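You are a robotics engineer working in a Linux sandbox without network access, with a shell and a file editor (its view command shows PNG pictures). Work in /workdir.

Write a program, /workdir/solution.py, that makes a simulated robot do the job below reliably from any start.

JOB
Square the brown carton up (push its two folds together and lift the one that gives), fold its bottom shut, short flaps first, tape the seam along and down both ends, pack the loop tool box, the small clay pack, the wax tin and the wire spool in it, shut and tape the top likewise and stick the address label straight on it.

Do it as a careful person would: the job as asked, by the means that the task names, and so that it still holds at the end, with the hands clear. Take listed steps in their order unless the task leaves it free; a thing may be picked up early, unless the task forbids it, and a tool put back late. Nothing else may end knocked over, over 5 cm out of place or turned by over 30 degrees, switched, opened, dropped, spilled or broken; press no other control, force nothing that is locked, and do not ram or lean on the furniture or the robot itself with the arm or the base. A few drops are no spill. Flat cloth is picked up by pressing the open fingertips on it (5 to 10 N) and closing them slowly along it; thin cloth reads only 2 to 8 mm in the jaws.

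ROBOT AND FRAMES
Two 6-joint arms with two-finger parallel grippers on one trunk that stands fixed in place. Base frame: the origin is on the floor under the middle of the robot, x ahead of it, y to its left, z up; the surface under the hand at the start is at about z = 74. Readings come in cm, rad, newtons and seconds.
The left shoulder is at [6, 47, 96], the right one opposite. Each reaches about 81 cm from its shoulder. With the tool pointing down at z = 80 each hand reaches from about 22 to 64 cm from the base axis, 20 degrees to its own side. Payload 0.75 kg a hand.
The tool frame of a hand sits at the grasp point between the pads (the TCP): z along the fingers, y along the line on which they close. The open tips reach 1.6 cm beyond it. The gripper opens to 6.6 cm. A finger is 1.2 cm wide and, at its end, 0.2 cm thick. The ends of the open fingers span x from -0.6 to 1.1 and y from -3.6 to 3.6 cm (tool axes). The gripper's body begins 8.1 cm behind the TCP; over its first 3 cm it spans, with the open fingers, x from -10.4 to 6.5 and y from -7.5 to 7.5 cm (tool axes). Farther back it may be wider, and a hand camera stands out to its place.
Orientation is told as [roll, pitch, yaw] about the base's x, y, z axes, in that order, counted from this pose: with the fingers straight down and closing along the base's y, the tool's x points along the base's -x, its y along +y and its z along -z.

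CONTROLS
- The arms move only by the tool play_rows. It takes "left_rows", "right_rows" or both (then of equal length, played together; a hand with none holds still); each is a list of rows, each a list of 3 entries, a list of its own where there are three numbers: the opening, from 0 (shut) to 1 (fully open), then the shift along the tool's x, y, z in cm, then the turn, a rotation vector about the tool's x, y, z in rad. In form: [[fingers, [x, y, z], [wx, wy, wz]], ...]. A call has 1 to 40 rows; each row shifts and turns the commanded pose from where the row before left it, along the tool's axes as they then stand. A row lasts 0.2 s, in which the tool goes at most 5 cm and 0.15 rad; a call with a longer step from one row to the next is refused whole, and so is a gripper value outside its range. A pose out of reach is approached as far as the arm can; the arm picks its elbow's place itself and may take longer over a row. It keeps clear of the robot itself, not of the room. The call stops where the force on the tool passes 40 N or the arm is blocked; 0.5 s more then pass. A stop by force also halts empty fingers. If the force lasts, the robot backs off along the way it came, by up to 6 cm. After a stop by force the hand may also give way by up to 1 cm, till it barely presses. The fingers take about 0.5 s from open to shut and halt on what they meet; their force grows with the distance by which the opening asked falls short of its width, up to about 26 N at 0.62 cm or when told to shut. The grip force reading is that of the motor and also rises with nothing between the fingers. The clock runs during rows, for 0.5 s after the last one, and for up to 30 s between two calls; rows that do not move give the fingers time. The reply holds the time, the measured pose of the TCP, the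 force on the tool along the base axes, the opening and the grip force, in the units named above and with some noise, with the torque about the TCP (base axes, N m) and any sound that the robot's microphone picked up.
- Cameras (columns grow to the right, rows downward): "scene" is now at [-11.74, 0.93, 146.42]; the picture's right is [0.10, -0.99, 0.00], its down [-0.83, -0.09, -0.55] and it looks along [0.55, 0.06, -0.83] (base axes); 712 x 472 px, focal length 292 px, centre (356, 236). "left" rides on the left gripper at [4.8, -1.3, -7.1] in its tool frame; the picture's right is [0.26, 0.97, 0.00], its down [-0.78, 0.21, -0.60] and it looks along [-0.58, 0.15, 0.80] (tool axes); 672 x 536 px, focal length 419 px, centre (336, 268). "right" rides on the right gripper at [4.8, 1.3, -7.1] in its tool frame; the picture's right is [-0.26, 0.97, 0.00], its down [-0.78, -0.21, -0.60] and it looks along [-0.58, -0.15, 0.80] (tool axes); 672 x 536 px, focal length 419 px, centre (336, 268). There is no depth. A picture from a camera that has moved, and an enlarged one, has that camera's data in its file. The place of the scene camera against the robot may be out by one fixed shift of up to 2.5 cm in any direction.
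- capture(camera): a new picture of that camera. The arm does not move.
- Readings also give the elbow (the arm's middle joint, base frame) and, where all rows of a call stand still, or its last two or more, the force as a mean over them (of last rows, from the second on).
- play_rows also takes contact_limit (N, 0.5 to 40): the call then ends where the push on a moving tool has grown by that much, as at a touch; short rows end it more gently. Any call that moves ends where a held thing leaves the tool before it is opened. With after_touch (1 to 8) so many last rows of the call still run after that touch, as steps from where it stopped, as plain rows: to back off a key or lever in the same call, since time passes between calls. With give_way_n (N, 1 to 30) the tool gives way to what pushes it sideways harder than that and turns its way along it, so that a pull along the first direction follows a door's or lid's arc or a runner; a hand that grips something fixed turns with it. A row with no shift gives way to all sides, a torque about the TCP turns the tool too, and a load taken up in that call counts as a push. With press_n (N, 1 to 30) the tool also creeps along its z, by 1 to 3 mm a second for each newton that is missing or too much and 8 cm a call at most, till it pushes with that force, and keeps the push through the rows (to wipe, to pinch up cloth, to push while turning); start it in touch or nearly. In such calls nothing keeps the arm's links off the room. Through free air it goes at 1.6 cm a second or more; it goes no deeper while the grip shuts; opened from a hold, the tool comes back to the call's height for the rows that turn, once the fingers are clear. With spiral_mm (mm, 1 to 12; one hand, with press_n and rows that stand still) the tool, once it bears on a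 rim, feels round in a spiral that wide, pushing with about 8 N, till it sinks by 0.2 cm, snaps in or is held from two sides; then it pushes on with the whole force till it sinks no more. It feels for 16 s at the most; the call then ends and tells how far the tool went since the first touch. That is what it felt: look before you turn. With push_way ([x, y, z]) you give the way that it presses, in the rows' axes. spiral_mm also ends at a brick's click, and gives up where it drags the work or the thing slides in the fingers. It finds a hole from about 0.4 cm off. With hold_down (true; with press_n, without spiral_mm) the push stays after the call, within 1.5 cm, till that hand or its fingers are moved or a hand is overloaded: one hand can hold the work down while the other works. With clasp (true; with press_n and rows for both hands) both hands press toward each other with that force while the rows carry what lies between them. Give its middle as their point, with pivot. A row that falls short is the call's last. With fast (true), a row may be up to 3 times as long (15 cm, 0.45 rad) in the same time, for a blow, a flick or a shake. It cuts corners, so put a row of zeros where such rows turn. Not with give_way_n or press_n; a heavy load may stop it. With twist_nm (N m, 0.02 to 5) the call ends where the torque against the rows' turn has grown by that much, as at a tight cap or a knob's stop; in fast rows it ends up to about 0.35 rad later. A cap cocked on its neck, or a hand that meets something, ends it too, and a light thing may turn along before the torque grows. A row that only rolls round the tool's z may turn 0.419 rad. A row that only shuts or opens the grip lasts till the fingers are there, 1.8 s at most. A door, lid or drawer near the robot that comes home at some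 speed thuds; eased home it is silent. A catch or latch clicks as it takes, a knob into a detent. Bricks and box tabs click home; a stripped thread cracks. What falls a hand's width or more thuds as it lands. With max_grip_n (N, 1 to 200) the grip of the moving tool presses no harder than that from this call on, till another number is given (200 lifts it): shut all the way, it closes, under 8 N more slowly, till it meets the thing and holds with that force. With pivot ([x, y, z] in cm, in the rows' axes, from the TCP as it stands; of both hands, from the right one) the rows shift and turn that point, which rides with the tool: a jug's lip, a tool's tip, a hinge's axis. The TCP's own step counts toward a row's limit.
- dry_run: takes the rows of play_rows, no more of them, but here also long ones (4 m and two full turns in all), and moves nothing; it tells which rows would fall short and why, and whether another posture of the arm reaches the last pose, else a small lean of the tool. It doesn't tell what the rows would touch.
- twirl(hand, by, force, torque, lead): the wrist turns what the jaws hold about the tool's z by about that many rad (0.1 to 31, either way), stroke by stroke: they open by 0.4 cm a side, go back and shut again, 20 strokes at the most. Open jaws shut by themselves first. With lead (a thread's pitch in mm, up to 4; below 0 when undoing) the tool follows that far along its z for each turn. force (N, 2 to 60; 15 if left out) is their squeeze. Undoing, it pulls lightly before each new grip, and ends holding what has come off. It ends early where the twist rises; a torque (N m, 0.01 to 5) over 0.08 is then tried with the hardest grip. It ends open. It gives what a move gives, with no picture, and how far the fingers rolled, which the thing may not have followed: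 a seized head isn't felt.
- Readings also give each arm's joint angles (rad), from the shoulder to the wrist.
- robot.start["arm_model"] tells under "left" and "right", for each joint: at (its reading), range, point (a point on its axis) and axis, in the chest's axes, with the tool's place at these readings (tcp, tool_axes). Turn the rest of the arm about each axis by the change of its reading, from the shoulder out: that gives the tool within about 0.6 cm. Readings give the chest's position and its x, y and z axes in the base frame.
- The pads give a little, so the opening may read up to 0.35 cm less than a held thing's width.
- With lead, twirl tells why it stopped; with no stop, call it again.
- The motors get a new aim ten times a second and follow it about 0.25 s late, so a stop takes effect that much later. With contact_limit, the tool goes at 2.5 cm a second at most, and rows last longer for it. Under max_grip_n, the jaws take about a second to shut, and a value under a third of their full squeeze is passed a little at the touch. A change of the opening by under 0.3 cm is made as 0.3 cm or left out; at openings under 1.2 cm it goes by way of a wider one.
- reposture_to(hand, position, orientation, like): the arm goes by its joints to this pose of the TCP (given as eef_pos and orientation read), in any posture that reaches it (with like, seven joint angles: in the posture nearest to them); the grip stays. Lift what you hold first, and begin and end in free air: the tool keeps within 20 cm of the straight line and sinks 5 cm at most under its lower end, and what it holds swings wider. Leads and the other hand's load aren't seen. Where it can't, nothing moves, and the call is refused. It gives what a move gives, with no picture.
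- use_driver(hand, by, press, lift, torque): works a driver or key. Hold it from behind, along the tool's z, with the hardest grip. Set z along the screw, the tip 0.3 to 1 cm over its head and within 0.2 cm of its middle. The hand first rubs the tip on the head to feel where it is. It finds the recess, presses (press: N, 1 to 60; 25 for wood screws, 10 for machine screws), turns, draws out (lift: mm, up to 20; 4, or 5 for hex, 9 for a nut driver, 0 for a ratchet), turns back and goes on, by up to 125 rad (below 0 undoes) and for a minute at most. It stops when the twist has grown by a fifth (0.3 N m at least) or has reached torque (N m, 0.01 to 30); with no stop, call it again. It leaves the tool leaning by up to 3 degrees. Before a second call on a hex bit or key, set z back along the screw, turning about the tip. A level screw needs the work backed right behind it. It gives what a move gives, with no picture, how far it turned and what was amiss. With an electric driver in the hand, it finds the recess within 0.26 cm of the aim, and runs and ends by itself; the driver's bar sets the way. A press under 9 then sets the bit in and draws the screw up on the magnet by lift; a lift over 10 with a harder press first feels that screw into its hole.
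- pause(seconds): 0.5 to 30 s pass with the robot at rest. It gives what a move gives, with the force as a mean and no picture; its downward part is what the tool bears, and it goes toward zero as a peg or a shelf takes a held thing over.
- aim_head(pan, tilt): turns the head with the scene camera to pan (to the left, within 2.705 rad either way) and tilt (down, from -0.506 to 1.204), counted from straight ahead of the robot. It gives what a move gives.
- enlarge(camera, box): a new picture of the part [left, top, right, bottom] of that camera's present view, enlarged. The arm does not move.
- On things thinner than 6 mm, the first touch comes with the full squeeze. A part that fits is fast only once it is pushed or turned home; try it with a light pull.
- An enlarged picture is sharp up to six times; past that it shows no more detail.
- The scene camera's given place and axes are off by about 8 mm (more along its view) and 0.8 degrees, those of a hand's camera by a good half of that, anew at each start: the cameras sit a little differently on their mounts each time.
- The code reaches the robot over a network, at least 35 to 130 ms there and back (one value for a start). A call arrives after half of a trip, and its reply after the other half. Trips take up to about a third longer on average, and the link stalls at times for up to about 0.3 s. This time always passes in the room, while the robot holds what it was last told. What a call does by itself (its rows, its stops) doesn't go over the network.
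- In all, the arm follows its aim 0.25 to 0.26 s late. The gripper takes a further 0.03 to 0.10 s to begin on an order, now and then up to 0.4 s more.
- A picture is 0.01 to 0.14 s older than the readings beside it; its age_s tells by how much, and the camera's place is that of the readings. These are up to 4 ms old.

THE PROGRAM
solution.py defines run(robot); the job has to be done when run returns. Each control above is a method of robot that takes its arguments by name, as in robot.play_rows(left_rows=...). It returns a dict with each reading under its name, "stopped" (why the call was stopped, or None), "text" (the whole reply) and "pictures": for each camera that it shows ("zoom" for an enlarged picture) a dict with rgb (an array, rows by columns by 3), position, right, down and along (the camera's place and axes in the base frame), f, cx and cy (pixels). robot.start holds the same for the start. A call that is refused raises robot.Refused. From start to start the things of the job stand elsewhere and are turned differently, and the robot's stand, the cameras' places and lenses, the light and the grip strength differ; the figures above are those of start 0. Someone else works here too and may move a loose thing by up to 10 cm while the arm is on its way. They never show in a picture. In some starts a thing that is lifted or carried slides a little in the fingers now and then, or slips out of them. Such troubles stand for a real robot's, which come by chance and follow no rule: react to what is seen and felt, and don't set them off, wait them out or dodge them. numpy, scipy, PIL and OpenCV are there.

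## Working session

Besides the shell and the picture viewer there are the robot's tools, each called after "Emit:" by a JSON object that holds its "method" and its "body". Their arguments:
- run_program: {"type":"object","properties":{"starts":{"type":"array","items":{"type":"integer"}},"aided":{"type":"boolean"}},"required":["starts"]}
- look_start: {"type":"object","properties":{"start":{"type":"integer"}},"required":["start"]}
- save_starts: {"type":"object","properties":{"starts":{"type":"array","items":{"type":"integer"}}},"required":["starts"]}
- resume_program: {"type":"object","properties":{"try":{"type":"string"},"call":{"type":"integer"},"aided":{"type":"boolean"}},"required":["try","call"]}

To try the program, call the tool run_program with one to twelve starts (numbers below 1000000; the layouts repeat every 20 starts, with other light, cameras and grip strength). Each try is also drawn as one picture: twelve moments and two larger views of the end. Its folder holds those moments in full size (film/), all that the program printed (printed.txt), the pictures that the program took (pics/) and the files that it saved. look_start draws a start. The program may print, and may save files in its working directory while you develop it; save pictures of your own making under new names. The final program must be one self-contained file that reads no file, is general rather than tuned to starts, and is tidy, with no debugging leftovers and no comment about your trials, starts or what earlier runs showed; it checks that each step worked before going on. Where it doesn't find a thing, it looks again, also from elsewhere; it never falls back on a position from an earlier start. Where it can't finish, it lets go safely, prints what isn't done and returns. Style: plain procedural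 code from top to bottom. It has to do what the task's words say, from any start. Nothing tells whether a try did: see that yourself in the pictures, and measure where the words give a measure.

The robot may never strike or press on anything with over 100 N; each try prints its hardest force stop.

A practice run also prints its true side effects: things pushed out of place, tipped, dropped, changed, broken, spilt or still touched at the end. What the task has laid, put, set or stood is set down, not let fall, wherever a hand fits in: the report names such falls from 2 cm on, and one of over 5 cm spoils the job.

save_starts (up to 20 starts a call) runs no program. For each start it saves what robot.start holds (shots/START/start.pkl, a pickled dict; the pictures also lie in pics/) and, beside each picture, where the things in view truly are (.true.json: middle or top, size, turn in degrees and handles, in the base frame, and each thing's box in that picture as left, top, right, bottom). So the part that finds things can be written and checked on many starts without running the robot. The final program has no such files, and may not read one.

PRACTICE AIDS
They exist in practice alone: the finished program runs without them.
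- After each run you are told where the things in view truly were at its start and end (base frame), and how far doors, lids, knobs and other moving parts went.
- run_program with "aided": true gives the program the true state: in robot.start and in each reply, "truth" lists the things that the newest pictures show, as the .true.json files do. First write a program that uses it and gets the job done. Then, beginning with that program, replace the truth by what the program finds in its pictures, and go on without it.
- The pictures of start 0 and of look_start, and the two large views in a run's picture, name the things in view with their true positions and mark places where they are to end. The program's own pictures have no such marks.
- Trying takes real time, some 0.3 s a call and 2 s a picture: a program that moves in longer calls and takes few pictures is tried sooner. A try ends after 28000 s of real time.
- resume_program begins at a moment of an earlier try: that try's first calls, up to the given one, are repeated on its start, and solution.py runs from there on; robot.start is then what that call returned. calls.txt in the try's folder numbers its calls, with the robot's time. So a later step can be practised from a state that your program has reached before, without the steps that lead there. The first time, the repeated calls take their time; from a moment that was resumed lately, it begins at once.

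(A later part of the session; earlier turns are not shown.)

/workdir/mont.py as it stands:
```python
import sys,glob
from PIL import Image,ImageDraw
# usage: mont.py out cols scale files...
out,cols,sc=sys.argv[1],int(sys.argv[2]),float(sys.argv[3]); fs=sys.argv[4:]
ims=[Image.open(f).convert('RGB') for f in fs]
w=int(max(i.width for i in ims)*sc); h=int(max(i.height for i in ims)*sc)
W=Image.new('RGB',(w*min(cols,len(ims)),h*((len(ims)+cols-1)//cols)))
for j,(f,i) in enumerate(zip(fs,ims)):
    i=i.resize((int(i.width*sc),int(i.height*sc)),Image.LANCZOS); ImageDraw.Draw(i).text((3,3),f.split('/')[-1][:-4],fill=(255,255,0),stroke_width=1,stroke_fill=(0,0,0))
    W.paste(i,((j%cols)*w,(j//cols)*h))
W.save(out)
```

```bash
cd /workdir; sed -n 1,330p dev/job.py
```

```text
from vision import *

SIDE = {'left': 1, 'right': -1}
LEFT = vec(0, 1, 0)
ABEAM = rz(8) @ LEFT
AJAR, HOLD, SEAM = 0.12, 18, 22.7
LONG_FLAP = {'left': NEAR, 'right': FAR}
BODY = (((-2.5, 2.5), (-7.5, 7.5), (-11, -7.8)), ((-10.4, -2), (-2.3, 2.3), (-13, -7.5)), ((2, 6.5), (-3, 3), (-11, -7.3)),
        ((-2.5, 2.5), (-3, 3), (-20, -11)))


# ---------------------------------------------------------------- poses and small moves

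def lattice(*ranges, spacing=2.5):
    return np.stack(np.meshgrid(*[np.linspace(a, b, 1 + int(np.ceil((b - a) / spacing))) for a, b in ranges]), -1).reshape(-1, 3)


BODY_POINTS = np.vstack([lattice(*part) for part in BODY])


def hull(p, R, opening):
    """Points all over a hand."""
    fingers = [(0.25 + x * (0.85 + 0.05 * k), side * (3.3 * opening + y * (0.3 + 0.2 * k)), 1.56 - k)
               for k in range(0, 9, 2) for x in (-1, 1) for side in (-1, 1) for y in (0, 1)]
    return p + np.vstack([BODY_POINTS, fingers]) @ R.T


def at(point, R, *opening):
    """The pose that puts the fingertips at a point."""
    return (point - R @ TIP, R, *opening)


def leaning(toward, degrees, x):
    """The tool pointing down, with its wrist leant toward a side."""
    c, s = cos_sin(degrees)
    return axes(-s * np.asarray(toward) - c * UP, x=x)


def through(keys, count=5):
    """Points on the straight lines from key to key."""
    return [point for a, b in zip(keys, keys[1:]) for point in np.linspace(a, b, count + 1)[1:]]


def approach(robot, hand, p, R, opening, by):
    """Comes to a pose from a point a little off it."""
    S[hand]['grip'] = opening
    swing(robot, hand, p + by, R)
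    move(robot, hand, p, step=1.5)
    settle(robot, hand)


def withdraw(robot, hand, back, up):
    shift(robot, hand, up * UP - back * S[hand]['aim'][1][:, 2])


def let_go(robot, hand):
    hold(hand, None)
    grip(robot, hand, 0.5, 3)
    withdraw(robot, hand, 7, 1)


def path_merit(hand, path, *ignored):
    """Above zero where a hand can follow a path clear of the table, the things on it and the robot's own deck."""
    points = np.array([hull(p, R, 0.8) for p, R in path])
    height, points = points[:, :len(BODY_POINTS), 2].min() - TABLE, np.vstack(points)
    room = min(height, clearance(points, others(*ignored)), np.maximum(points[:, 0] - 18, points[:, 2] - 85).min())
    return min(room, 12 * ease(hand, path), 2)


def drag(robot, hand, name, way):
    """Presses on a thing that cannot be gripped where it lies, and draws it over the table."""
    def pressing(lean, facing, share=0, height=0, push=0):
        return *at(top + share * way + height * UP, leaning(near, lean, facing * np.cross(near, UP))), 0, -push * UP

    top = vec(*S['things'][name][:2], TABLE + S['things'][name][6]) - 0.6 * unit(way)
    near = unit((SHOULDER[hand] - top) * vec(1, 1, 0))
    lean, facing = max(product(range(0, 70, 10), (1, -1)), key=lambda style: path_merit(
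        hand, [pressing(*style, *key)[:2] for key in ((0, 10), (0, 0), (1, 0))], name, 'handle') - 0.01 * style[0])
    DEBUG(robot, 'note', 'draw', lean, facing, way)
    approach(robot, hand, *pressing(lean, facing, 0, 2)[:3], 12 * UP + lean / 10 * near)
    keys = [(0, 2, 0), (0, -0.2, 0), (0, -0.2, 7), (0.5, -0.2, 7), (1, -0.2, 7), (1, 0, 0), (1, 14, 0)]
    play(robot, {hand: [pressing(lean, facing, *key) for key in through(keys, 6)]})


def pinch_flap(robot, hand):
    hold(hand, 'flap', 0.1)
    grip(robot, hand, 0, 4)
    DEBUG(None, 'width', hand)
    if width(hand) > 0.75:
        raise Mishap(f'the {hand} hand has more than a flap in it')


# ---------------------------------------------------------------- looking round
# A box is the middle of the carton's upper hinges, the direction along its seam to the left and that across it, away from the robot.

def look_for(robot, name, find, places):
    """Seeks a thing round each of some places (x, y, radius): from the head, then from a hand held high near by."""
    park(robot, *HANDS)
    for x, y, radius in places:
        if find(close_up(robot, vec(x, y, TABLE + 2), radius + 6), (x, y), radius):
            return
    for x, y, radius in places:
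        hand = 'left' if y > -12 else 'right'
        swing(robot, hand, vec(np.clip(x - 18, 24, 40), y + 4 * SIDE[hand], 108), DOWN)
        shot = take(robot, hand)
        park(robot, hand)
        if find(shot, (x, y), radius):
            return
    raise Mishap(f'the {name} was not found')


def box_at(place):
    u = rz(place[YAW]) @ LEFT
    return vec(place[X], place[Y], TABLE + WALL + (FLAP if S['stance'] == 'on flaps' else 0.2)), u, np.cross(u, UP)


def find_carton(shot, shifts, free):
    """Fits the carton, starting at some shifts from where it was, with the named flaps at any angle."""
    fits = [fit_carton(shot, S['carton'] + np.r_[shift, np.zeros(6)], S['stance'], (X, Y, YAW, SKEW, *free)) for shift in shifts]
    state, edges, brown = max(fits, key=lambda fit: fit[1] + 0.3 * fit[2])
    DEBUG(None, 'carton', state, edges, brown, shot)
    found = edges > 0.4 and brown > 0.5 and np.linalg.norm((state - S['carton'])[:2]) < 20
    if found:
        flare = FLAP * cos_sin(max(28, -state[NEAR], -state[FAR]))[1]
        S['carton'], S['things']['carton'] = state, (*state[:3], WIDTH + 1 + 2 * flare, LENGTH + 1, 0, 17.5)
    return found


def glance_at_carton(robot, *free):
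    """Looks for the carton where it was, with the hands as they stand."""
    standing = S['stance'] == 'on flaps'
    return find_carton(close_up(robot, vec(*S['carton'][:2], TABLE + 9 + 6 * standing), 19 + 2 * standing), [(0, 0)], free)


def look_at_carton(robot, *free):
    park(robot, *HANDS)
    if not glance_at_carton(robot, *free):
        look_for(robot, 'carton', lambda shot, *_: find_carton(shot, [(0, 0), *6 * CORNERS], free), [(*S['carton'][:2] + vec(6, 0), 26)])
    return box_at(S['carton'])


def check_carton(robot, *free):
    if not glance_at_carton(robot, *free):
        raise Mishap('the carton is not as it should be')
    return box_at(S['carton'])


# ---------------------------------------------------------------- shutting an end

ALL_FLAPS = (NEAR, FAR, LEFT_END, RIGHT_END)


def on_long_flap(hand, box, along, angle, tilt=None, gap=0):
    """The pose with the jaws astride a long flap: the near one for the left hand, the far one for the right.

    Angles count inward from upright; with a gap, the inner finger lies on the flap."""
    (c, u, w), k = box, SIDE[hand]
    flap, tool = (np.array(cos_sin(a)) @ [UP, k * w] for a in (angle, angle if tilt is None else tilt))
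    R = axes(-np.array(cos_sin(30 if hand == 'left' else 48)) @ [tool, k * u], x=u)
    point = c - k * HALF_WIDTH * w + (0.5 + along * k) * u + (4.5 + 0.3 * gap) * flap
    return at(point - gap / 2 * R[:, 1] * np.sign(k * w @ R[:, 1]), R, gap / 6.6)


def pinch_long_flaps(robot, along, *hands):
    box = box_at(S['carton'])
    for hand in hands:
        p, R, _ = on_long_flap(hand, box, along, S['carton'][LONG_FLAP[hand]])
        approach(robot, hand, p, R, 0.6, -8 * R[:, 2])
        pinch_flap(robot, hand)


def bend_long_flaps(robot, place, along, angle):
    """Pinches both long flaps, carries the carton to a place by them, bends them alike and eases them back."""
    pinch_long_flaps(robot, along, *HANDS)
    start, goal = {hand: S['carton'][LONG_FLAP[hand]] for hand in HANDS}, box_at(place)
    boxes = [box_at(S['carton'][:3] + t * (place - S['carton'][:3])) + np.outer((min(1, 4 * t, 4 - 4 * t), 0, 0), 0.7 * UP)
             for t in np.linspace(0, 1, 13)[1:]]
    S['carton'][:LEFT_END] = *place, 0, 0.4 * angle, 0.4 * angle
    play(robot, {hand: [on_long_flap(hand, box, along, start[hand]) for box in boxes] for hand in HANDS})
    keys = [(angle, angle, 0)] if angle > -30 else [(-28, -28, 0), (-30, -28, 3.5), (angle, -28, 3.5)]
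    play(robot, {hand: [on_long_flap(hand, goal, along, *key) for key in through([(start[hand], start[hand], 0)] + keys, 12)]
                 for hand in HANDS})
    note(robot.pause(seconds=4))
    keys = [keys[-1], (0.45 * angle, 0.45 * angle, keys[-1][2])]
    play(robot, {hand: [on_long_flap(hand, goal, along, *key) for key in through(keys, 8)] for hand in HANDS})


def over_short_hinge(hand, box, inward, height, lean, gap):
    """The pose that puts the inner fingertip at a place measured from the hinge of the hand's short flap."""
    (c, u, w), k = box, SIDE[hand]
    R = leaning(k * u, max(lean, 22 * (hand == 'right')), k * w)
    point = c + k * (HALF_LENGTH - inward) * u + (height - 0.4) * UP - (3.2 if hand == 'left' else 5) * w
    return at(point + gap / 2 * R[:, 1] * np.sign(k * u @ R[:, 1]), R, gap / 6.6)


def nip_short_flap(robot, hand, box):
    """Pushes a short flap in next to the near wall, then nips it against its wall so that it will stay level."""
    keys = [(-2.4, 5.8, 25, 6.6), (0, 5.9, 25, 6.6), (3.5, 5, 25, 6.6), (5, 2.9, 18, 6.6), (5.1, -0.9, 14, 6.6),
            (4.6, -2.1, 14, 5.8), (3.2, -2.8, 14, 4.2), (1.3, -2.8, 14, 1.35)]
    approach(robot, hand, *over_short_hinge(hand, box, *keys[0]), 6 * UP + SIDE[hand] * box[1])
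    for i, j in ((0, 2), (2, 4), (4, 6), (6, 7)):
        play(robot, {hand: [over_short_hinge(hand, box, *key) for key in through(keys[i:j + 1])]})
        DEBUG(robot, f'nip {j}', hand, quiet=j != 6)


def fold_short_flaps(robot):
    """With the long flaps flared and the near one held, folds the right short flap; that hand then holds the carton for the left one."""
    box = look_at_carton(robot, *ALL_FLAPS)
    if S['stance'] == 'on bottom' and S['carton'][[NEAR, FAR]].max() < -8:
        pinch_long_flaps(robot, 4, 'left')
        play(robot, {'left': [on_long_flap('left', box, 4, angle) for angle in np.linspace(S['carton'][NEAR], -32, 6)]})
    else:
        bend_long_flaps(robot, S['station'], 4, -28)
        let_go(robot, 'right')
        box = box_at(S['station'])
    nip_short_flap(robot, 'right', box)
    let_go(robot, 'left')
    park(robot, 'left')
    S['carton'][RIGHT_END] = 150
    box = check_carton(robot)
    nip_short_flap(robot, 'left', box)
    note(robot.pause(seconds=10))
    keys = [(1.3, -2.8, 14, 1.35), (3, -2, 14, 4.2), (3, 2, 14, 4.6), (1, 9, 14, 4.6)]
    play(robot, {hand: [over_short_hinge(hand, box, *key) for key in through(keys)] for hand in HANDS})
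    S['carton'][LEFT_END:] = 85
    look_at_carton(robot, *ALL_FLAPS)
    return S['carton'][LEFT_END:].min() > 76


def press_long_flaps(robot, box):
    """Pushes both half-shut long flaps down at once, so that the carton stays where it is, and no harder than they need."""
    c, _, w = box

    def arc(hand, angle, push):
        k, (cos, sin) = SIDE[hand], cos_sin(angle)
        r = np.interp(angle, [0, 90], [6.2, 5.2])
        point = c - k * (HALF_WIDTH - r * sin + cos) * w + (r * cos + 0.6 * sin) * UP
        return *at(point, leaning(k * ABEAM, 40, -k * ABEAM)), AJAR, push * (k * cos * w - sin * UP)

    for hand in HANDS:
        approach(robot, hand, *arc(hand, 8, 0)[:3], 6 * UP - 3 * SIDE[hand] * w)
    play(robot, {hand: [arc(hand, *key) for key in through([(8, 0), (45, 3), (70, 4.5), (92, 5)], 8)] for hand in HANDS})
    note(robot.pause(seconds=6))
    play(robot, {hand: [arc(hand, *key) for key in through([(92, 5), (60, 0), (30, 0)])] for hand in HANDS})
    for hand in HANDS:
        withdraw(robot, hand, 5, 4)


def fold_long_flaps(robot):
    """Creases the long flaps till they rest so far shut that one hand can hold both down."""
    box = look_at_carton(robot, NEAR, FAR)
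    if S['carton'][[NEAR, FAR]].min() < 14:
        bend_long_flaps(robot, S['station'], 6.5, 50)
        for hand in HANDS:
            let_go(robot, hand)
        box = look_at_carton(robot, NEAR, FAR)
    press_long_flaps(robot, box)
    S['carton'][[NEAR, FAR]] = 52
    look_at_carton(robot, NEAR, FAR)
    return S['carton'][[NEAR, FAR]].min() > 38


# ---------------------------------------------------------------- moving the shut carton

def clasp(hand, place, rolled, slant, askew, gap, push=0, lift=0):
    """The pose of a hand on its end wall, for the carton rolled toward the robot by an angle from standing on its flaps.

    Both right fingertips bear on their wall and turn the carton; the left ones are a pivot."""
    u, k, (cos, sin) = rz(place[2]) @ LEFT, SIDE[hand], cos_sin(rolled)
    opening, side = np.array([(sin, -cos), (cos, sin)]) @ [np.cross(u, UP), UP]
    middle = vec(*place[:2], TABLE + 8.7 * abs(cos) + 7.85 * sin + lift) - (3.7 if slant else 1.1) * opening + 2.8 * side
    x = -np.array(cos_sin(slant)) @ [opening, side]
    R = leaning(ABEAM, 48, -ABEAM) if hand == 'left' else axes(u - np.radians(askew) * side - 0.1 * x[2] * x, x=x)
    return *at(middle + k * (SEAM / 2 + gap + 0.55 * (k > 0)) * u, R), 1 if k < 0 else AJAR, -k * push * u


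def carry_by_ends(robot, angle):
    """Clasps the carton by its ends and takes it to the station, close above the table, rolling it by an angle on the way."""
    start = {'on flaps': 0, 'lying': 90, 'on bottom': 180}[S['stance']]
    place, goal = beyond(S['carton'], 3.9 * (start == 90)), beyond(S['station'], 3 * (start + angle == 90))
    slant, askew = 55 * (start == 0), S['carton'][SKEW] * (-1 if start == 180 else 1)

    def holding(hand, share, *key):
        return clasp(hand, place + share * (goal - place), start + share * angle, slant, askew, *key)

    for hand in HANDS:
        approach(robot, hand, *holding(hand, 0, 2)[:3], 8 * UP + SIDE[hand] * box_at(place)[1])
    for keys, count in (([(0, 2, 0, 0), (0, -0.2, 0, 0), (0, -0.2, 11, 0)], 6),
                        ([(0, -0.2, 11, 0), (0.11, -0.2, 11, 1), (0.5, -0.2, 11, 1), (0.89, -0.2, 11, 1), (1, -0.2, 11, 0)], 7),
                        ([(1, -0.2, 11, 0), (1, 0, 0, 0), (1, 2, 0, 0)], 5)):
        play(robot, {hand: [holding(hand, *key) for key in through(keys, count)] for hand in HANDS})
        DEBUG(robot, 'clasp', *HANDS, quiet=count != 7)
    play(robot, {hand: line(S[hand]['aim'], (S[hand]['aim'][0] + 8 * UP, S[hand]['aim'][1])) for hand in HANDS})


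def bring_to_station(robot, *free):
    box = look_at_carton(robot, *free)
    if (np.abs(S['carton'][:3] - S['station']) > vec(2, 1.3, 3)).any():
        carry_by_ends(robot, 0)
        S['carton'][:3] = S['station']
        box = look_at_carton(robot, *free)
    return box


def find_stance(robot, *guesses):
    """Takes the best fitting of some guesses: the stance, how far beyond the station, and the angle of the flaps."""
    park(robot, *HANDS)
    shot = close_up(robot, vec(*S['station'][:2], TABLE + 9), 24)
    fits = [(*fit_carton(shot, vec(*beyond(S['station'], ahead), 0, *[flaps] * 4), stance, (X, Y, YAW)), stance)
            for stance, ahead, flaps in guesses]
    DEBUG(robot, 'note', 'stances', [100 * (fit[1] + 0.3 * fit[2]) for fit in fits])
    S['carton'], _, _, S['stance'] = max(fits, key=lambda fit: fit[1] + 0.3 * fit[2])
    look_at_carton(robot)


def turn_over(robot):
    """Rolls the carton from its open flaps onto its side, and from there onto its taped bottom."""
    find_stance(robot, ('on flaps', 0, 90), ('lying', -1, 90), ('on bottom', 0, 0))
    if S['stance'] != 'on bottom':
        carry_by_ends(robot, 90)
    return S['stance'] == 'on bottom'


# ---------------------------------------------------------------- taping
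# The hand grips the gun's handle at a slant to the gun's axes.

ROLLER, GUN_LOAD = vec(-18.5, -3.17, -0.7), (3.8, vec(-9.1, 1.4, -2.3))
HANDLE_END, SLANT = vec(-3.2, 0, -1.3), ry(12)
```

```bash
cd /workdir; sed -n 330,660p dev/job.py; sed -n 505,598p dev/vision.py
```

```text
def gun_facing(yaw, pitch, lean):
    c, s = cos_sin(lean)
    return rz(yaw) @ ry(pitch) @ axes([1, 0, 0], x=[0, s, c])


def gun_rising(place, slid=0):
    """The way from the gun lying on its side to the gun held upright; the table bears it till it stands on its nose."""
    path = [gun_pose(place)]
    handle, yaw = path[0][0], place[2]
    for turned, pitch, lean, dx, dy in through([(-90, 90, -90, 0, 0), (-63, 50, -75, 4, -1), (-40, 20, -42, 9, -1)], 10):
        R = gun_facing(yaw + turned, pitch, lean)
        z, p = R[2], handle + rz(yaw - 5) @ vec(dx, dy, 0)
        flat = vec(z[0], z[1], 0) / (np.hypot(z[0], z[1]) + 0.02)
        p[2] = TABLE + 0.2 - min((c - r * flat - 2.7 * np.sign(z[2]) * UP) @ z for c, r in ((ROLLER - 1.5 * UP, 1.9), (ROLL, 5.4)))
        path.append((p, R))
    return [(p + slid * R[:, 0], R @ SLANT) for p, R in path + [(path[-1][0] + vec(-3, 0, 14), gun_facing(-25, 5, -15))]]


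def sight_gun(robot):
    """Brings the right hand over the gun, following it if it has been moved."""
    for _ in range(4):
        known, S['right']['grip'] = S['gun'], 0.8
        swing(robot, 'right', placed(vec(-15.9, -2.6, 17.3), known), rz(known[2]) @ DOWN)
        if not find_gun([take(robot, 'right')], known, 12, [(0, 0)], known[2] + np.arange(-36, 37, 12)):
            break
        if np.linalg.norm((S['gun'] - known)[:2]) < 1.5:
            return
    raise Mishap('the tape gun is not where it was')


def look_for_gun(robot):
    """Seeks the gun from the head and, since one view may deceive, from the right hand high above it."""
    park(robot, *HANDS)
    head, S['right']['grip'] = close_up(robot, vec(50, -46, TABLE + 3), 31), 1
    for x, y, _ in (spot_roll(head, (50, -46), 22), (58, -28, 0), (42, -40, 0), (45, -62, 0)):
        swing(robot, 'right', vec(np.clip(x - 14, 26, 42), y, 112), ry(8) @ DOWN)
        above = take(robot, 'right')
        park(robot, 'right')
        if find_gun([above, head], (x, y), 15):
            return
    raise Mishap('the tape gun was not found')


def lifting_gun(along, facing, lean):
    """The way down to a point of the gun's handle, and from there up till the gun hangs by it."""
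    p, R = gun_pose(S['gun'], *S['gun stance'])
    x = np.cross(UP, -R[:, 2] if S['gun stance'][1] == 90 else R[:, 1])
    point, gripping = p + R @ vec(along, 0, -0.5), leaning(x, lean, facing * x)
    point[2] = max(point[2], TABLE + 2.3)
    out = (point - SHOULDER['right'])[:2]
    top = vec(*(SHOULDER['right'][:2] + unit(out) * np.clip(np.linalg.norm(out), 28, 46)), TABLE + 25 + along)
    return [(point + 18 * UP, gripping), (point, gripping), (point + 8 * UP, gripping), (top, axes(-UP, x=facing * x))]


def laying_gun(along, facing, turned):
    """The way on which the hanging gun is lowered onto its plate, and from there clear of it.

    Taken on edge, it is lowered onto its roll and tipped over till it will settle on its plate."""
    def lowered(raised, rolled, up, back=0):
        p, R = gun_pose(beyond(place, 0, rolled / 12), raised, rolled)
        tool = turn(np.radians(rolled - start) * x) @ leaning(x, raised / 2, facing * x)
        return p + R @ vec(along, 0, -0.5) + up * UP - back * tool[:, 2], tool

    place, start = S['gun home'] + turned * UP, S['gun stance'][1] % 180
    x = -rz(place[2])[:, 0]
    keys = [(80, start, 5), (80, start, 1), *[(raised, start, 0) for raised in (65, 50, 35, 18, 0)]]
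    keys += [*[(0, rolled, 0) for rolled in (78, 65, 50, 35)], (0, 35, 1.5, 4)] if start else [(0, 0, 0, 14)]
    return [lowered(*key) for key in keys]


def lay_gun(robot):
    hanging, *down, clear = S['laying']
    shift(robot, 'right', max(0, hanging[0][2] - S['right']['aim'][0][2]) * UP)
    swing(robot, 'right', *hanging)
    DEBUG(robot, 'gunfilm')
    for point in down:
        move(robot, 'right', *point, step=1)
        DEBUG(robot, 'lay', 'right')
    hold('right', None)
    grip(robot, 'right', 0.8, 4)
    move(robot, 'right', *clear, step=1)
    shift(robot, 'right', 8 * UP)


def replace_gun(robot):
    """Lifts the gun by its handle, so that it swings down and hangs, and lays it in its place; or first drags it within reach."""
    def merit(along, facing, lean, turned):
        lifting, laying = lifting_gun(along, facing, lean), laying_gun(along, facing, turned)
        worst = min(path_merit('right', lifting, 'handle'), path_merit('right', laying, 'roll', 'handle'))
        return worst - 0.01 * abs(lean) - 0.015 * abs(turned) + 0.06 * along

    choices = product((6, 2.5), (1, -1), (-30, -15, 0, 15, 30), (-35, -15, 0, 15, 35))
    along, facing, lean, turned = max(choices, key=lambda choice: merit(*choice))
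    DEBUG(robot, 'note', 'replace', along, facing, lean, turned, merit(along, facing, lean, turned))
    if merit(along, facing, lean, turned) < -0.7:
        return drag(robot, 'right', 'roll', (S['gun home'] - S['gun']) * vec(1, 1, 0) + 6 * rz(S['gun'][2])[:, 0])
    (_, (p, R), *up), S['laying'] = lifting_gun(along, facing, lean), laying_gun(along, facing, turned)
    approach(robot, 'right', p + 4 * UP, R, 0.8, 14 * UP)
    move(robot, 'right', p, step=1)
    hold('right', "gun's handle", 1.5)
    grip(robot, 'right', 0, 4)
    DEBUG(robot, 'gripped', 'right')
    for point in up:
        move(robot, 'right', *point, step=1)
    lay_gun(robot)


def tidy_gun(robot):
    """Sets the gun right if it has fallen or lies astray; done when it lies ready to be taken."""
    look_for_gun(robot)
    off = S['gun'] - S['gun home']
    ready = S['gun stance'] == (0, 0) and np.hypot(*off[:2]) < 4 and abs((off[2] + 180) % 360 - 180) < 20
    if not ready:
        replace_gun(robot)
    return ready


def take_gun(robot):
    sight_gun(robot)
    (p, R), *path, upright = gun_rising(S['gun'])
    approach(robot, 'right', p + 4 * UP, R, 0.8, 8 * UP)
    move(robot, 'right', p, step=1)
    hold('right', 'tape gun', 1.6)
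    S.update(slant=ry(8), slid=0)
    grip(robot, 'right', 0, 4)
    if width('right') > 2.9:
        hold('right', None)
        raise Mishap('the tape gun is not held by its handle')
    play(robot, {'right': path})
    S['right'].update(load=GUN_LOAD, contact=S['slant'].T @ ROLLER)
    move(robot, 'right', *upright)


def lift_gun(robot, box):
    """Raises the gun and takes it back over the carton, where the left arm is not in its way."""
    along, _, height = roller_place(box, 0)
    keys = [(SEAM + 4.2, -4, 22), (SEAM + 5.2, 1, 10), (SEAM + 4.2, 7, 0)] if along > SEAM - 3 and height < 0 else [(along, 7.5, 0)]
    for key in (keys + [(0, 8, 0), (-8, 7, -8)]) * int(along > -6):
        move(robot, 'right', *roller_pose(box, *key)[:2], step=1.5)


def return_gun(robot):
    move(robot, 'right', *gun_rising(S['gun home'], S['slid'])[-1])
    sense_gun(robot, 9)
    *path, _ = gun_rising(S['gun home'], S['slid'])
    move(robot, 'right', *path[-1])
    S['right'].update(load=None, contact=TIP)
    play(robot, {'right': path[::-1]})
    hold('right', None)
    grip(robot, 'right', 0.8, 3)
    shift(robot, 'right', 12 * UP)


def roller_pose(box, along, height, lean, ahead=0, down=0, twist=0):
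    """The pose that puts the roller's axis at a place measured from the seam's right end, and its push ahead and down.

    Twist is the angle by which the hand is turned ahead of the gun, whose handle levers the jaws open under load
    and swings a little away from the robot."""
    c, u, w = box
    R, roller = axes(w, x=np.array(cos_sin(lean)) @ [UP, u]), S['slant'] @ S['right']['contact']
    point = c + (along - SEAM / 2) * u + (height + 0.2) * UP - abs(twist) / 30 * w
    return point - R @ roller, R @ rz(twist) @ S['slant'], 0, ahead * u - down * UP


def sense_gun(robot, limit=4):
    """Sees how the gun has swung and slid in the jaws. The hand makes up for only a part of the swing, to keep within reach."""
    seen = handle_in_hand(take(robot, 'right'))
    if seen is not None:
        DEBUG(robot, 'note', 'slant', *seen, width('right') * 100)
        slant, off = np.clip(seen[0], -5, 15), np.clip(seen[1] - HANDLE_END, (-5, 0, -0.8), (2.5, 0, 0.8))
        S.update(slant=ry(np.clip(8, slant, slant + 5)), slid=-off[0])
        S['right']['contact'] = ry(-slant) @ (ROLLER + off)
    if abs(S['slid']) > limit:
        raise Mishap('the tape gun has slid in the jaws')


def pried():
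    return np.clip(35 * (width('right') - 2.21), 0, 22)


def roller_place(box, twist):
    """Where the roller is: along the seam, beside it and above it."""
    (c, u, w), (p, R) = box, pose('right')
    roller = p + R @ S['slant'].T @ rz(-twist) @ S['slant'] @ S['right']['contact']
    return np.array([u, w, UP]) @ (roller - c) + vec(SEAM / 2, 0, -0.2)


def roll_on(robot, box, keys, count=5):
    """Leads the roller from key to key, offset by what the soft arm has been straying."""
    drift = S['drift'] @ [box[1], box[2], UP]
    play(robot, {'right': [(p + drift, *more) for p, *more in (roller_pose(box, *key) for key in through(keys, count))]})


def steer(robot, box, keys):
    """Leads the roller through the air, taking up its straying at each key."""
    for a, b in zip(keys, keys[1:]):
        roll_on(robot, box, [a, b])
        S['drift'] = np.clip(S['drift'] + 0.7 * (vec(b[0], 0, b[1]) - roller_place(box, 0)), -2.5, 2.5)
    DEBUG(robot, 'tape', vec(*b))


def roll(robot, box, start, end):
    """Rolls the pressed gun along the seam in short pieces that are steered by the readings."""
    stops = np.linspace(start, end, 1 + int(np.ceil((end - start) / 2.5)))
    for piece in zip(stops, stops[1:]):
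        roll_on(robot, box, [(along, 1.25, 7, 0, 13, pried()) for along in piece])
        error = vec(piece[1], 0) - roller_place(box, pried())[:2]
        S['drift'][:2] = np.clip(S['drift'][:2] + 0.6 * error, -1.5, 1.5)
        if error[0] > 3.5:
            raise Mishap('the roller has snagged')
    DEBUG(robot, 'tape', vec(end, 1.25, 7))


def hold_seam(robot, box):
    """Holds both long flaps down with the open left hand, one finger on each."""
    c, u, _ = box
    R = leaning(ABEAM, 45, -ABEAM)
    path = [at(c + 6 * u + (5.3 * cos + 0.6) * UP, R, min(1, (HALF_WIDTH - 5.3 * sin - 0.2) / 3.3))
            for cos, sin in map(cos_sin, np.linspace(40, 90, 10))]
    approach(robot, 'left', *path[0], 3 * UP)
    play(robot, {'left': [(*point, -k * 0.8 * UP) for k, point in enumerate(path)]})
    press(robot, 'left', -HOLD * UP)
    if pose('left')[0][2] > path[-1][0][2] + 1.2:
        raise Mishap('the long flaps do not go down')


def hold_far_flap(robot, box):
    """Bears on the carton with the left hand, beside the seam."""
    c, u, w = box
    side = np.array(cos_sin(55)) @ [w, u]
    approach(robot, 'left', *at(c + 6.2 * w + 9.2 * u + 1.8 * UP, leaning(side, 64, side)), 0.25, 7 * UP + 3 * u)
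    shift(robot, 'left', -1.0 * UP, step=0.5)
    press(robot, 'left', -12 * UP)


def lift_left_hand(robot, way):
    press(robot, 'left', 0 * UP)
    shift(robot, 'left', 8.5 * UP + way)


def tape_right_wall(robot, box, twist):
    """Lays tape up the right wall, from below its place, and leaves the wall at the top."""
    steer(robot, box, [(-3.2, -5, -32), (-2.25, -4.7, -32), (-1.55, -4.7, -32)])
    S['drift'][0] = 0
    roll_on(robot, box, [(-1.55, -4.7, -32, 0, 0, 0), (-1.25, -5, -32, 6, 0, 0.8 * twist), (-1.25, -4.6, -32, 6, 0, twist),
                         (-1.25, -2.3, -32, 6, 0, twist), (-1.25, 0, -32, 6, 0, twist), (-1.25, 4.2, -32, 3, 0, 0.8 * twist)], 4)
    DEBUG(robot, 'tape', 'wall')
    S['drift'][2] = 0
    roll_on(robot, box, [(-1.25, 4.2, -32, 3, 0, 0.8 * twist), (0, 4.2, -32, 0, 0, pried() / 2), (2.5, 4.2, -12, 0, 0, 0)])


def start_seam(robot, box, wall_too):
    """Begins at the right wall, or over it; then sets the roller down on the seam."""
    beside_wall = (-3.2, -5, -32) if wall_too else (-3.2, 4.2, -20)
    move(robot, 'right', *roller_pose(box, *beside_wall)[:2])
    sense_gun(robot, 1.7)
    move(robot, 'right', *roller_pose(box, *beside_wall)[:2])
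    settle(robot, 'right')
    S['drift'], S['right']['trim'] = np.zeros(3), np.zeros(6)
    if wall_too:
        tape_right_wall(robot, box, 14 + S['attempt'])
    move(robot, 'right', *roller_pose(box, 2.5, 4.2, 7)[:2], step=1)
    sense_gun(robot)
    roll_on(robot, box, [(2.5, 4.2, 7, 0, 0, 0), (2, 3, 7, 0, 0, pried()), (2, 1.25, 7, 0, 13, pried())])
    DEBUG(robot, 'tape', 'down')


def tape_left_wall(robot, box, twist):
    """Takes the tape round the left edge through the air, lays it down the wall and tips the gun back onto its blade."""
    wall, lean, S['drift'][0] = SEAM + 1.25, 55, 0
    roll_on(robot, box, [(SEAM - 0.5, 1.25, 7, 0, 13), (SEAM + 0.3, 2.3, 18, 0, 0)])
    sense_gun(robot)
    roll_on(robot, box, [(SEAM + 0.3, 2.3, 18), (SEAM + 1.5, 1.6, 36)])
    steer(robot, box, [(SEAM + 1.5, 1.6, 36), (wall + 0.9, 0.3, 47), (wall + 0.7, -1.3, lean - 2), (wall + 0.5, -1.7, lean)])
    press(robot, 'left', -HOLD * UP, 3)
    keys = [(wall + 0.5, -1.7, lean, 0, 0, 0), (wall, -1.4, lean, -5, 0, 0.8 * twist), (wall, -3.2, lean, -5, 0, twist),
            (wall, -5.4, lean, -5, 0, twist)]
    roll_on(robot, box, keys)
    DEBUG(robot, 'tape', 'wall')
    roll_on(robot, box, [keys[-1], (wall + 0.1, -5.4, lean - 6, -3, 0, 0.7 * twist), (wall + 0.3, -5.2, 32, -2, 0, -8)], 8)
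    DEBUG(robot, 'tape', 'cut')


def taped_parts(robot):
    """Looks for tape along the seam from the head, and on the left and the right wall from the hands."""
    c, u, w = look_at_carton(robot, NEAR, FAR)
    seen = [shows_tape(close_up(robot, c, 15), c + np.outer(np.linspace(-10, 10, 9), u) + 0.2 * UP, w)]
    for hand in HANDS:
        out = SIDE[hand] * u
        S[hand]['grip'] = 1
        swing(robot, hand, c + 21 * out + 6 * UP, leaning(out, 25, out))
        shot = take(robot, hand)
        seen.append(shows_tape(shot, c + SEAM / 2 * out - np.outer((1.2, 3, 5), UP), w))
        DEBUG(robot, 'picture', shot)
        park(robot, hand)
    return seen


def tape_seam(robot):
    """Runs the gun over the carton, each time a little to another side; done when the tape is seen all the way."""
    taped = taped_parts(robot) if S['attempt'] else [False] * 3
    if all(taped):
        S['carton'][NEAR:] = 90
        return True
    if not any(tidy_gun(robot) for _ in range(4)):
        return False
    hold_seam(robot, bring_to_station(robot, NEAR, FAR))
    S['carton'][NEAR:] = 90
    box = c, u, w = check_carton(robot)
    c += (0, -0.6, 0.6)[S['attempt'] % 3] * w
    take_gun(robot)
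    start_seam(robot, box, not taped[2])
    roll(robot, box, 2, 9)
    c[2] += np.clip(roller_place(box, pried())[2] - 1.2, -1, 1)
    lift_left_hand(robot, 5 * u)
    hold_far_flap(robot, box)
    roll(robot, box, 9, SEAM - 0.5)
    tape_left_wall(robot, box, -17 - S['attempt'])
    lift_gun(robot, box)
    lift_left_hand(robot, w)
    park(robot, 'left')
    return_gun(robot)
    return False


def DEBUG(robot, *a, **k): pass
X, Y, YAW, SKEW, NEAR, FAR, LEFT_END, RIGHT_END = range(8)
HALF_RIM = np.array([(1, t, 1, 0) for t in np.linspace(-0.9, 0.9, 7)] + [(t, 1, 0, 1) for t in np.linspace(-0.94, 0.94, 18)])
RIM = np.vstack([HALF_RIM, -HALF_RIM])


def carton_panels(state, stance):
    """Middle and half sides of each wall and flap. The carton is 'lying', 'on flaps' or 'on bottom'."""
    c, s = cos_sin(state[SKEW])
    along, across, panels = vec(0, 1, 0), vec(c, s, 0), []
    sides = ((-HALF_WIDTH * across, along, NEAR), (HALF_WIDTH * across, -along, FAR),
             (HALF_LENGTH * along, across, LEFT_END), (-HALF_LENGTH * along, -across, RIGHT_END))
    for middle, way, flap in sides:
        half, high = (HALF_LENGTH, WALL / 2) if flap in (NEAR, FAR) else (HALF_WIDTH, SHORT_WALL / 2)
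        panels.append((middle, half * way, high * UP))
        for k, angle in ((1, state[flap]), (-1, 90 * (stance == 'on bottom'))):
            c, s = cos_sin(angle)
            reach = FLAP / 2 * (k * c * UP + s * vec(way[1], -way[0], 0))
            panels.append((middle + k * high * UP + reach, (half - 0.35) * way, reach))
    height = {'lying': HALF_WIDTH * across[0] + 0.2, 'on flaps': WALL / 2 + FLAP, 'on bottom': WALL / 2 + 0.2}[stance]
    panels = np.array(panels) @ (rz(state[YAW]) @ ry(-90 * (stance == 'lying'))).T
    panels[:, 0] += vec(state[X], state[Y], TABLE + height)
    return panels


def carton_corners(state, stance):
    panels = carton_panels(state, stance)
    return panels[:, :1] + CORNERS @ panels[:, 1:]


def carton_edges(shot, panels):
    """Image points and outward normals of the panels' outlines, where no other panel hides them."""
    eye, middle, sides = shot['pose'][0], panels[:, 0], panels[:, 1:]
    units = sides / np.linalg.norm(sides, axis=2, keepdims=True)
    normal = np.cross(units[:, 0], units[:, 1])
    points, out, along = middle[:, None] + RIM[:, :2] @ sides, RIM[:, 2:] @ units, RIM[:, :1:-1] @ units
    sideways = np.cross(along, points - eye)
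    sideways *= np.sign((sideways * out).sum(2, keepdims=True))
    points = points + BOARD / 2 * normal[:, None] * np.sign((sideways * normal[:, None]).sum(2, keepdims=True))
    rays = points.reshape(-1, 3) - eye
    t = ((middle - eye) * normal).sum(1) / (rays @ normal.T + 1e-9)
    hits = eye + t[..., None] * rays[:, None] - middle
    inside = (np.abs(np.einsum('npk,pak->npa', hits, units)) < np.linalg.norm(sides, axis=2) + 0.1).all(2)
    own = np.repeat(np.eye(len(panels), dtype=bool), len(RIM), axis=0)
    seen = ~(inside & (t < 0.997) & ~own).any(1)
    uv = project(shot, eye + rays[seen])
    tangent = project(shot, eye + rays[seen] + 0.1 * along.reshape(-1, 3)[seen]) - uv
    return uv, tangent[:, ::-1] * vec(-1, 1) / np.linalg.norm(tangent, axis=1, keepdims=True)


def fit_carton(shot, guess, stance, free):
    """The state that best fits the carton's outline and edges, the share of those edges that show, and how brown it is."""
    brown, shades = colours(shot)['brown'], colours(shot)['shades']
    near_card = cv2.dilate((brown > 0.5).astype(np.float32), np.ones((7, 7)))[..., None]
    pixel = np.linalg.norm(vec(guess[X], guess[Y], 85) - shot['pose'][0]) / shot['f']

    def slopes(blur):
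        return (np.dstack(np.gradient(cv2.GaussianBlur(shades, (0, 0), blur), axis=(1, 0))) * 2.5 * blur * near_card).astype(np.float32)

    def outline(state):
        return covered(shot, brown, carton_corners(state, stance))

    def edges(state, slope):
        uv, normal = carton_edges(shot, carton_panels(state, stance))
        g = cv2.remap(slope, (uv - 0.5).astype(np.float32)[None], None, cv2.INTER_LINEAR)[0].reshape(-1, 2, 2)
        step = np.linalg.norm((g * normal[..., None]).sum(1), axis=1)
        return step / (step + 0.15)

    def score(state, slope):
        return (edges(state, slope) - 0.25).sum() + 1.5 * pixel ** 2 * outline(state)[0]

    index, rough, fine = np.arange(8), slopes(3), slopes(1.5)
    steps = vec(1, 1, 3, 3, 8, 8, 8, 8) * np.isin(index, free)
    state = climb(lambda x: outline(x)[0], guess, 3 * steps * (index < (4 if stance == 'lying' else 3)), 2)[0]
    for _ in range(2):
        for flap in index[NEAR:][steps[NEAR:] > 0]:
            options = [np.where(index == flap, angle, state) for angle in range(-48, 103, 5)]
            state = max(options, key=lambda x: score(x, rough) - 0.1 * abs(x[flap] - guess[flap]))
        state = climb(lambda x: score(x, rough), state, steps / 2, 1)[0]
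    state = climb(lambda x: score(x, fine), state, steps / 4, 2)[0]
    return state, edges(state, fine).mean(), outline(state)[1]


def shows_tape(shot, points, across):
    """Whether the card is clearly more orange at each of some points than to both sides of it."""
    def tint(offsets):
        u, v = np.moveaxis(project(shot, points[:, None] + np.outer(offsets, across)) - 0.5, 2, 0)
        red, blue = (map_coordinates(shot['rgb'][..., k].astype(float), [v, u], order=1) for k in (0, 2))
        return np.median((red - blue) / (red + blue + 10), axis=1)

    DEBUG(None, 'note', 'tint', 10 * (tint(np.linspace(-1.2, 1.2, 9)) - tint((-6, -5, -4, 4, 5, 6))))
    return (tint(np.linspace(-1.2, 1.2, 9)) - tint((-6, -5, -4, 4, 5, 6)) > 0.12).all()


def DEBUG(robot, *a, **k): pass
```

View /workdir/runs/131_start104/film.png

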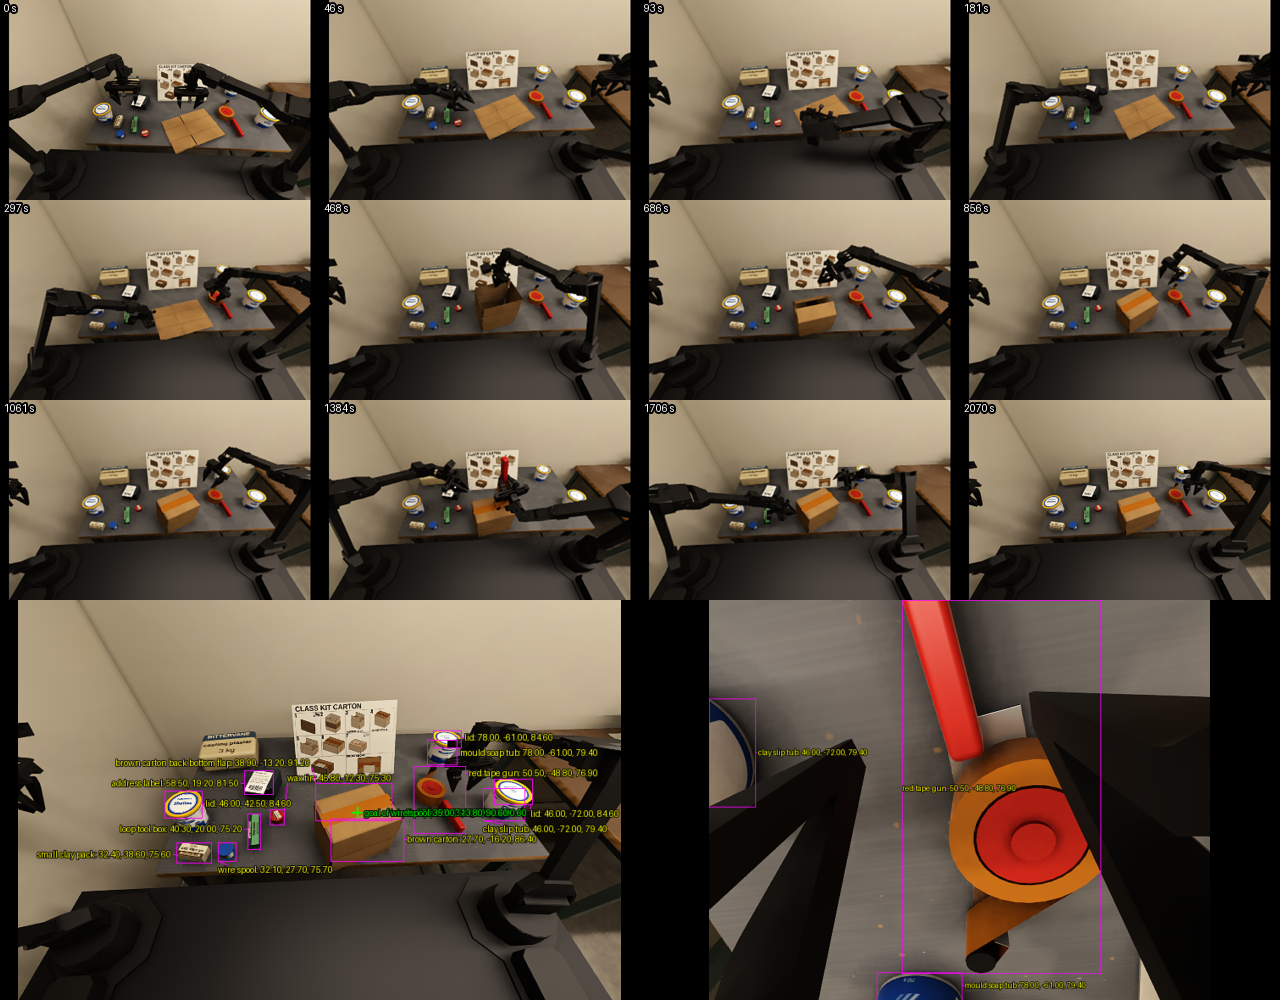

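```bash
cd /workdir; ls runs/131_start104/pics | grep png | tr '\n' ' ' | cut -c1-4000; grep -n "capture\|enlarge" runs/131_start104/calls.txt | sed -n 35,75p | cut -c1-110
```

```text
000_left.png 000_right.png 000_scene.png 008_scene.png 009_zoom.png 010_zoom.png 014_left.png 018_left.png 022_left.png 025_left.png 029_left.png 033_left.png 037_left.png 041_left.png 045_left.png 051_right.png 055_right.png 059_right.png 063_right.png 068_right.png 072_right.png 075_right.png 079_right.png 082_right.png 085_zoom.png 088_scene.png 091_zoom.png 094_right.png 097_zoom.png 1000_zoom.png 1001_zoom.png 1004_left.png 1008_right.png 100_zoom.png 1013_zoom.png 1016_right.png 101_zoom.png 1020_zoom.png 1035_zoom.png 1042_zoom.png 1045_right.png 104_zoom.png 1055_right.png 1060_right.png 1083_right.png 109_left.png 1101_right.png 117_left.png 135_zoom.png 140_left.png 145_left.png 161_zoom.png 165_zoom.png 177_zoom.png 188_zoom.png 209_zoom.png 212_zoom.png 224_zoom.png 247_zoom.png 257_zoom.png 260_zoom.png 274_zoom.png 277_zoom.png 309_zoom.png 326_zoom.png 329_zoom.png 351_zoom.png 371_zoom.png 374_zoom.png 377_right.png 381_zoom.png 387_zoom.png 390_right.png 401_right.png 409_right.png 432_right.png 451_right.png 458_zoom.png 459_zoom.png 462_left.png 467_right.png 471_zoom.png 474_right.png 478_zoom.png 492_zoom.png 498_zoom.png 501_right.png 512_right.png 516_right.png 539_right.png 558_right.png 565_zoom.png 566_zoom.png 569_left.png 574_right.png 578_zoom.png 581_right.png 585_zoom.png 601_zoom.png 609_zoom.png 612_right.png 624_right.png 629_right.png 650_right.png 668_right.png 676_zoom.png 677_zoom.png 680_left.png 684_right.png 688_zoom.png 691_right.png 695_zoom.png 711_zoom.png 717_zoom.png 720_right.png 730_right.png 735_right.png 756_right.png 774_right.png 781_zoom.png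 782_zoom.png 786_left.png 790_right.png 794_zoom.png 797_right.png 801_zoom.png 814_zoom.png 823_zoom.png 826_right.png 836_right.png 842_right.png 862_right.png 881_right.png 888_zoom.png 889_zoom.png 892_left.png 896_right.png 900_zoom.png 903_right.png 907_zoom.png 923_zoom.png 931_zoom.png 934_right.png 946_right.png 953_right.png 975_right.png 993_right.png 
134:134 232.7 s enlarge
137:137 234.3 s enlarge
148:148 258.6 s enlarge
157:157 281.1 s enlarge
175:175 335.4 s enlarge
178:178 338.0 s enlarge
189:189 362.9 s enlarge
209:209 419.2 s enlarge
218:218 444.8 s enlarge
221:221 447.1 s enlarge
234:234 478.4 s enlarge
237:237 480.5 s enlarge
267:267 545.3 s enlarge
282:282 591.4 s enlarge
285:285 593.9 s enlarge
306:306 642.9 s enlarge
324:324 690.8 s enlarge
327:327 692.9 s enlarge
330:330 696.5 s capture
334:334 701.9 s enlarge
340:340 714.0 s enlarge
343:343 717.5 s capture
353:353 735.5 s capture
361:361 749.5 s capture
383:383 786.8 s capture
401:401 825.2 s capture
408:408 839.3 s enlarge
409:409 839.9 s enlarge
412:412 846.7 s capture
416:416 857.6 s capture
420:420 862.9 s enlarge
423:423 866.6 s capture
427:427 872.2 s enlarge
440:440 910.2 s enlarge
446:446 922.6 s enlarge
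449:449 926.3 s capture
460:460 945.9 s capture
464:464 951.3 s capture
486:486 988.8 s capture
504:504 1027.0 s capture
511:511 1041.3 s enlarge
```

```bash
cd /workdir; p=runs/131_start104/pics; python3 mont.py v/a.png 3 0.62 $p/459_zoom.png $p/462_left.png $p/467_right.png $p/566_zoom.png $p/569_left.png $p/574_right.png $p/1001_zoom.png $p/1004_left.png $p/1008_right.png
```

```text
(no output)
```

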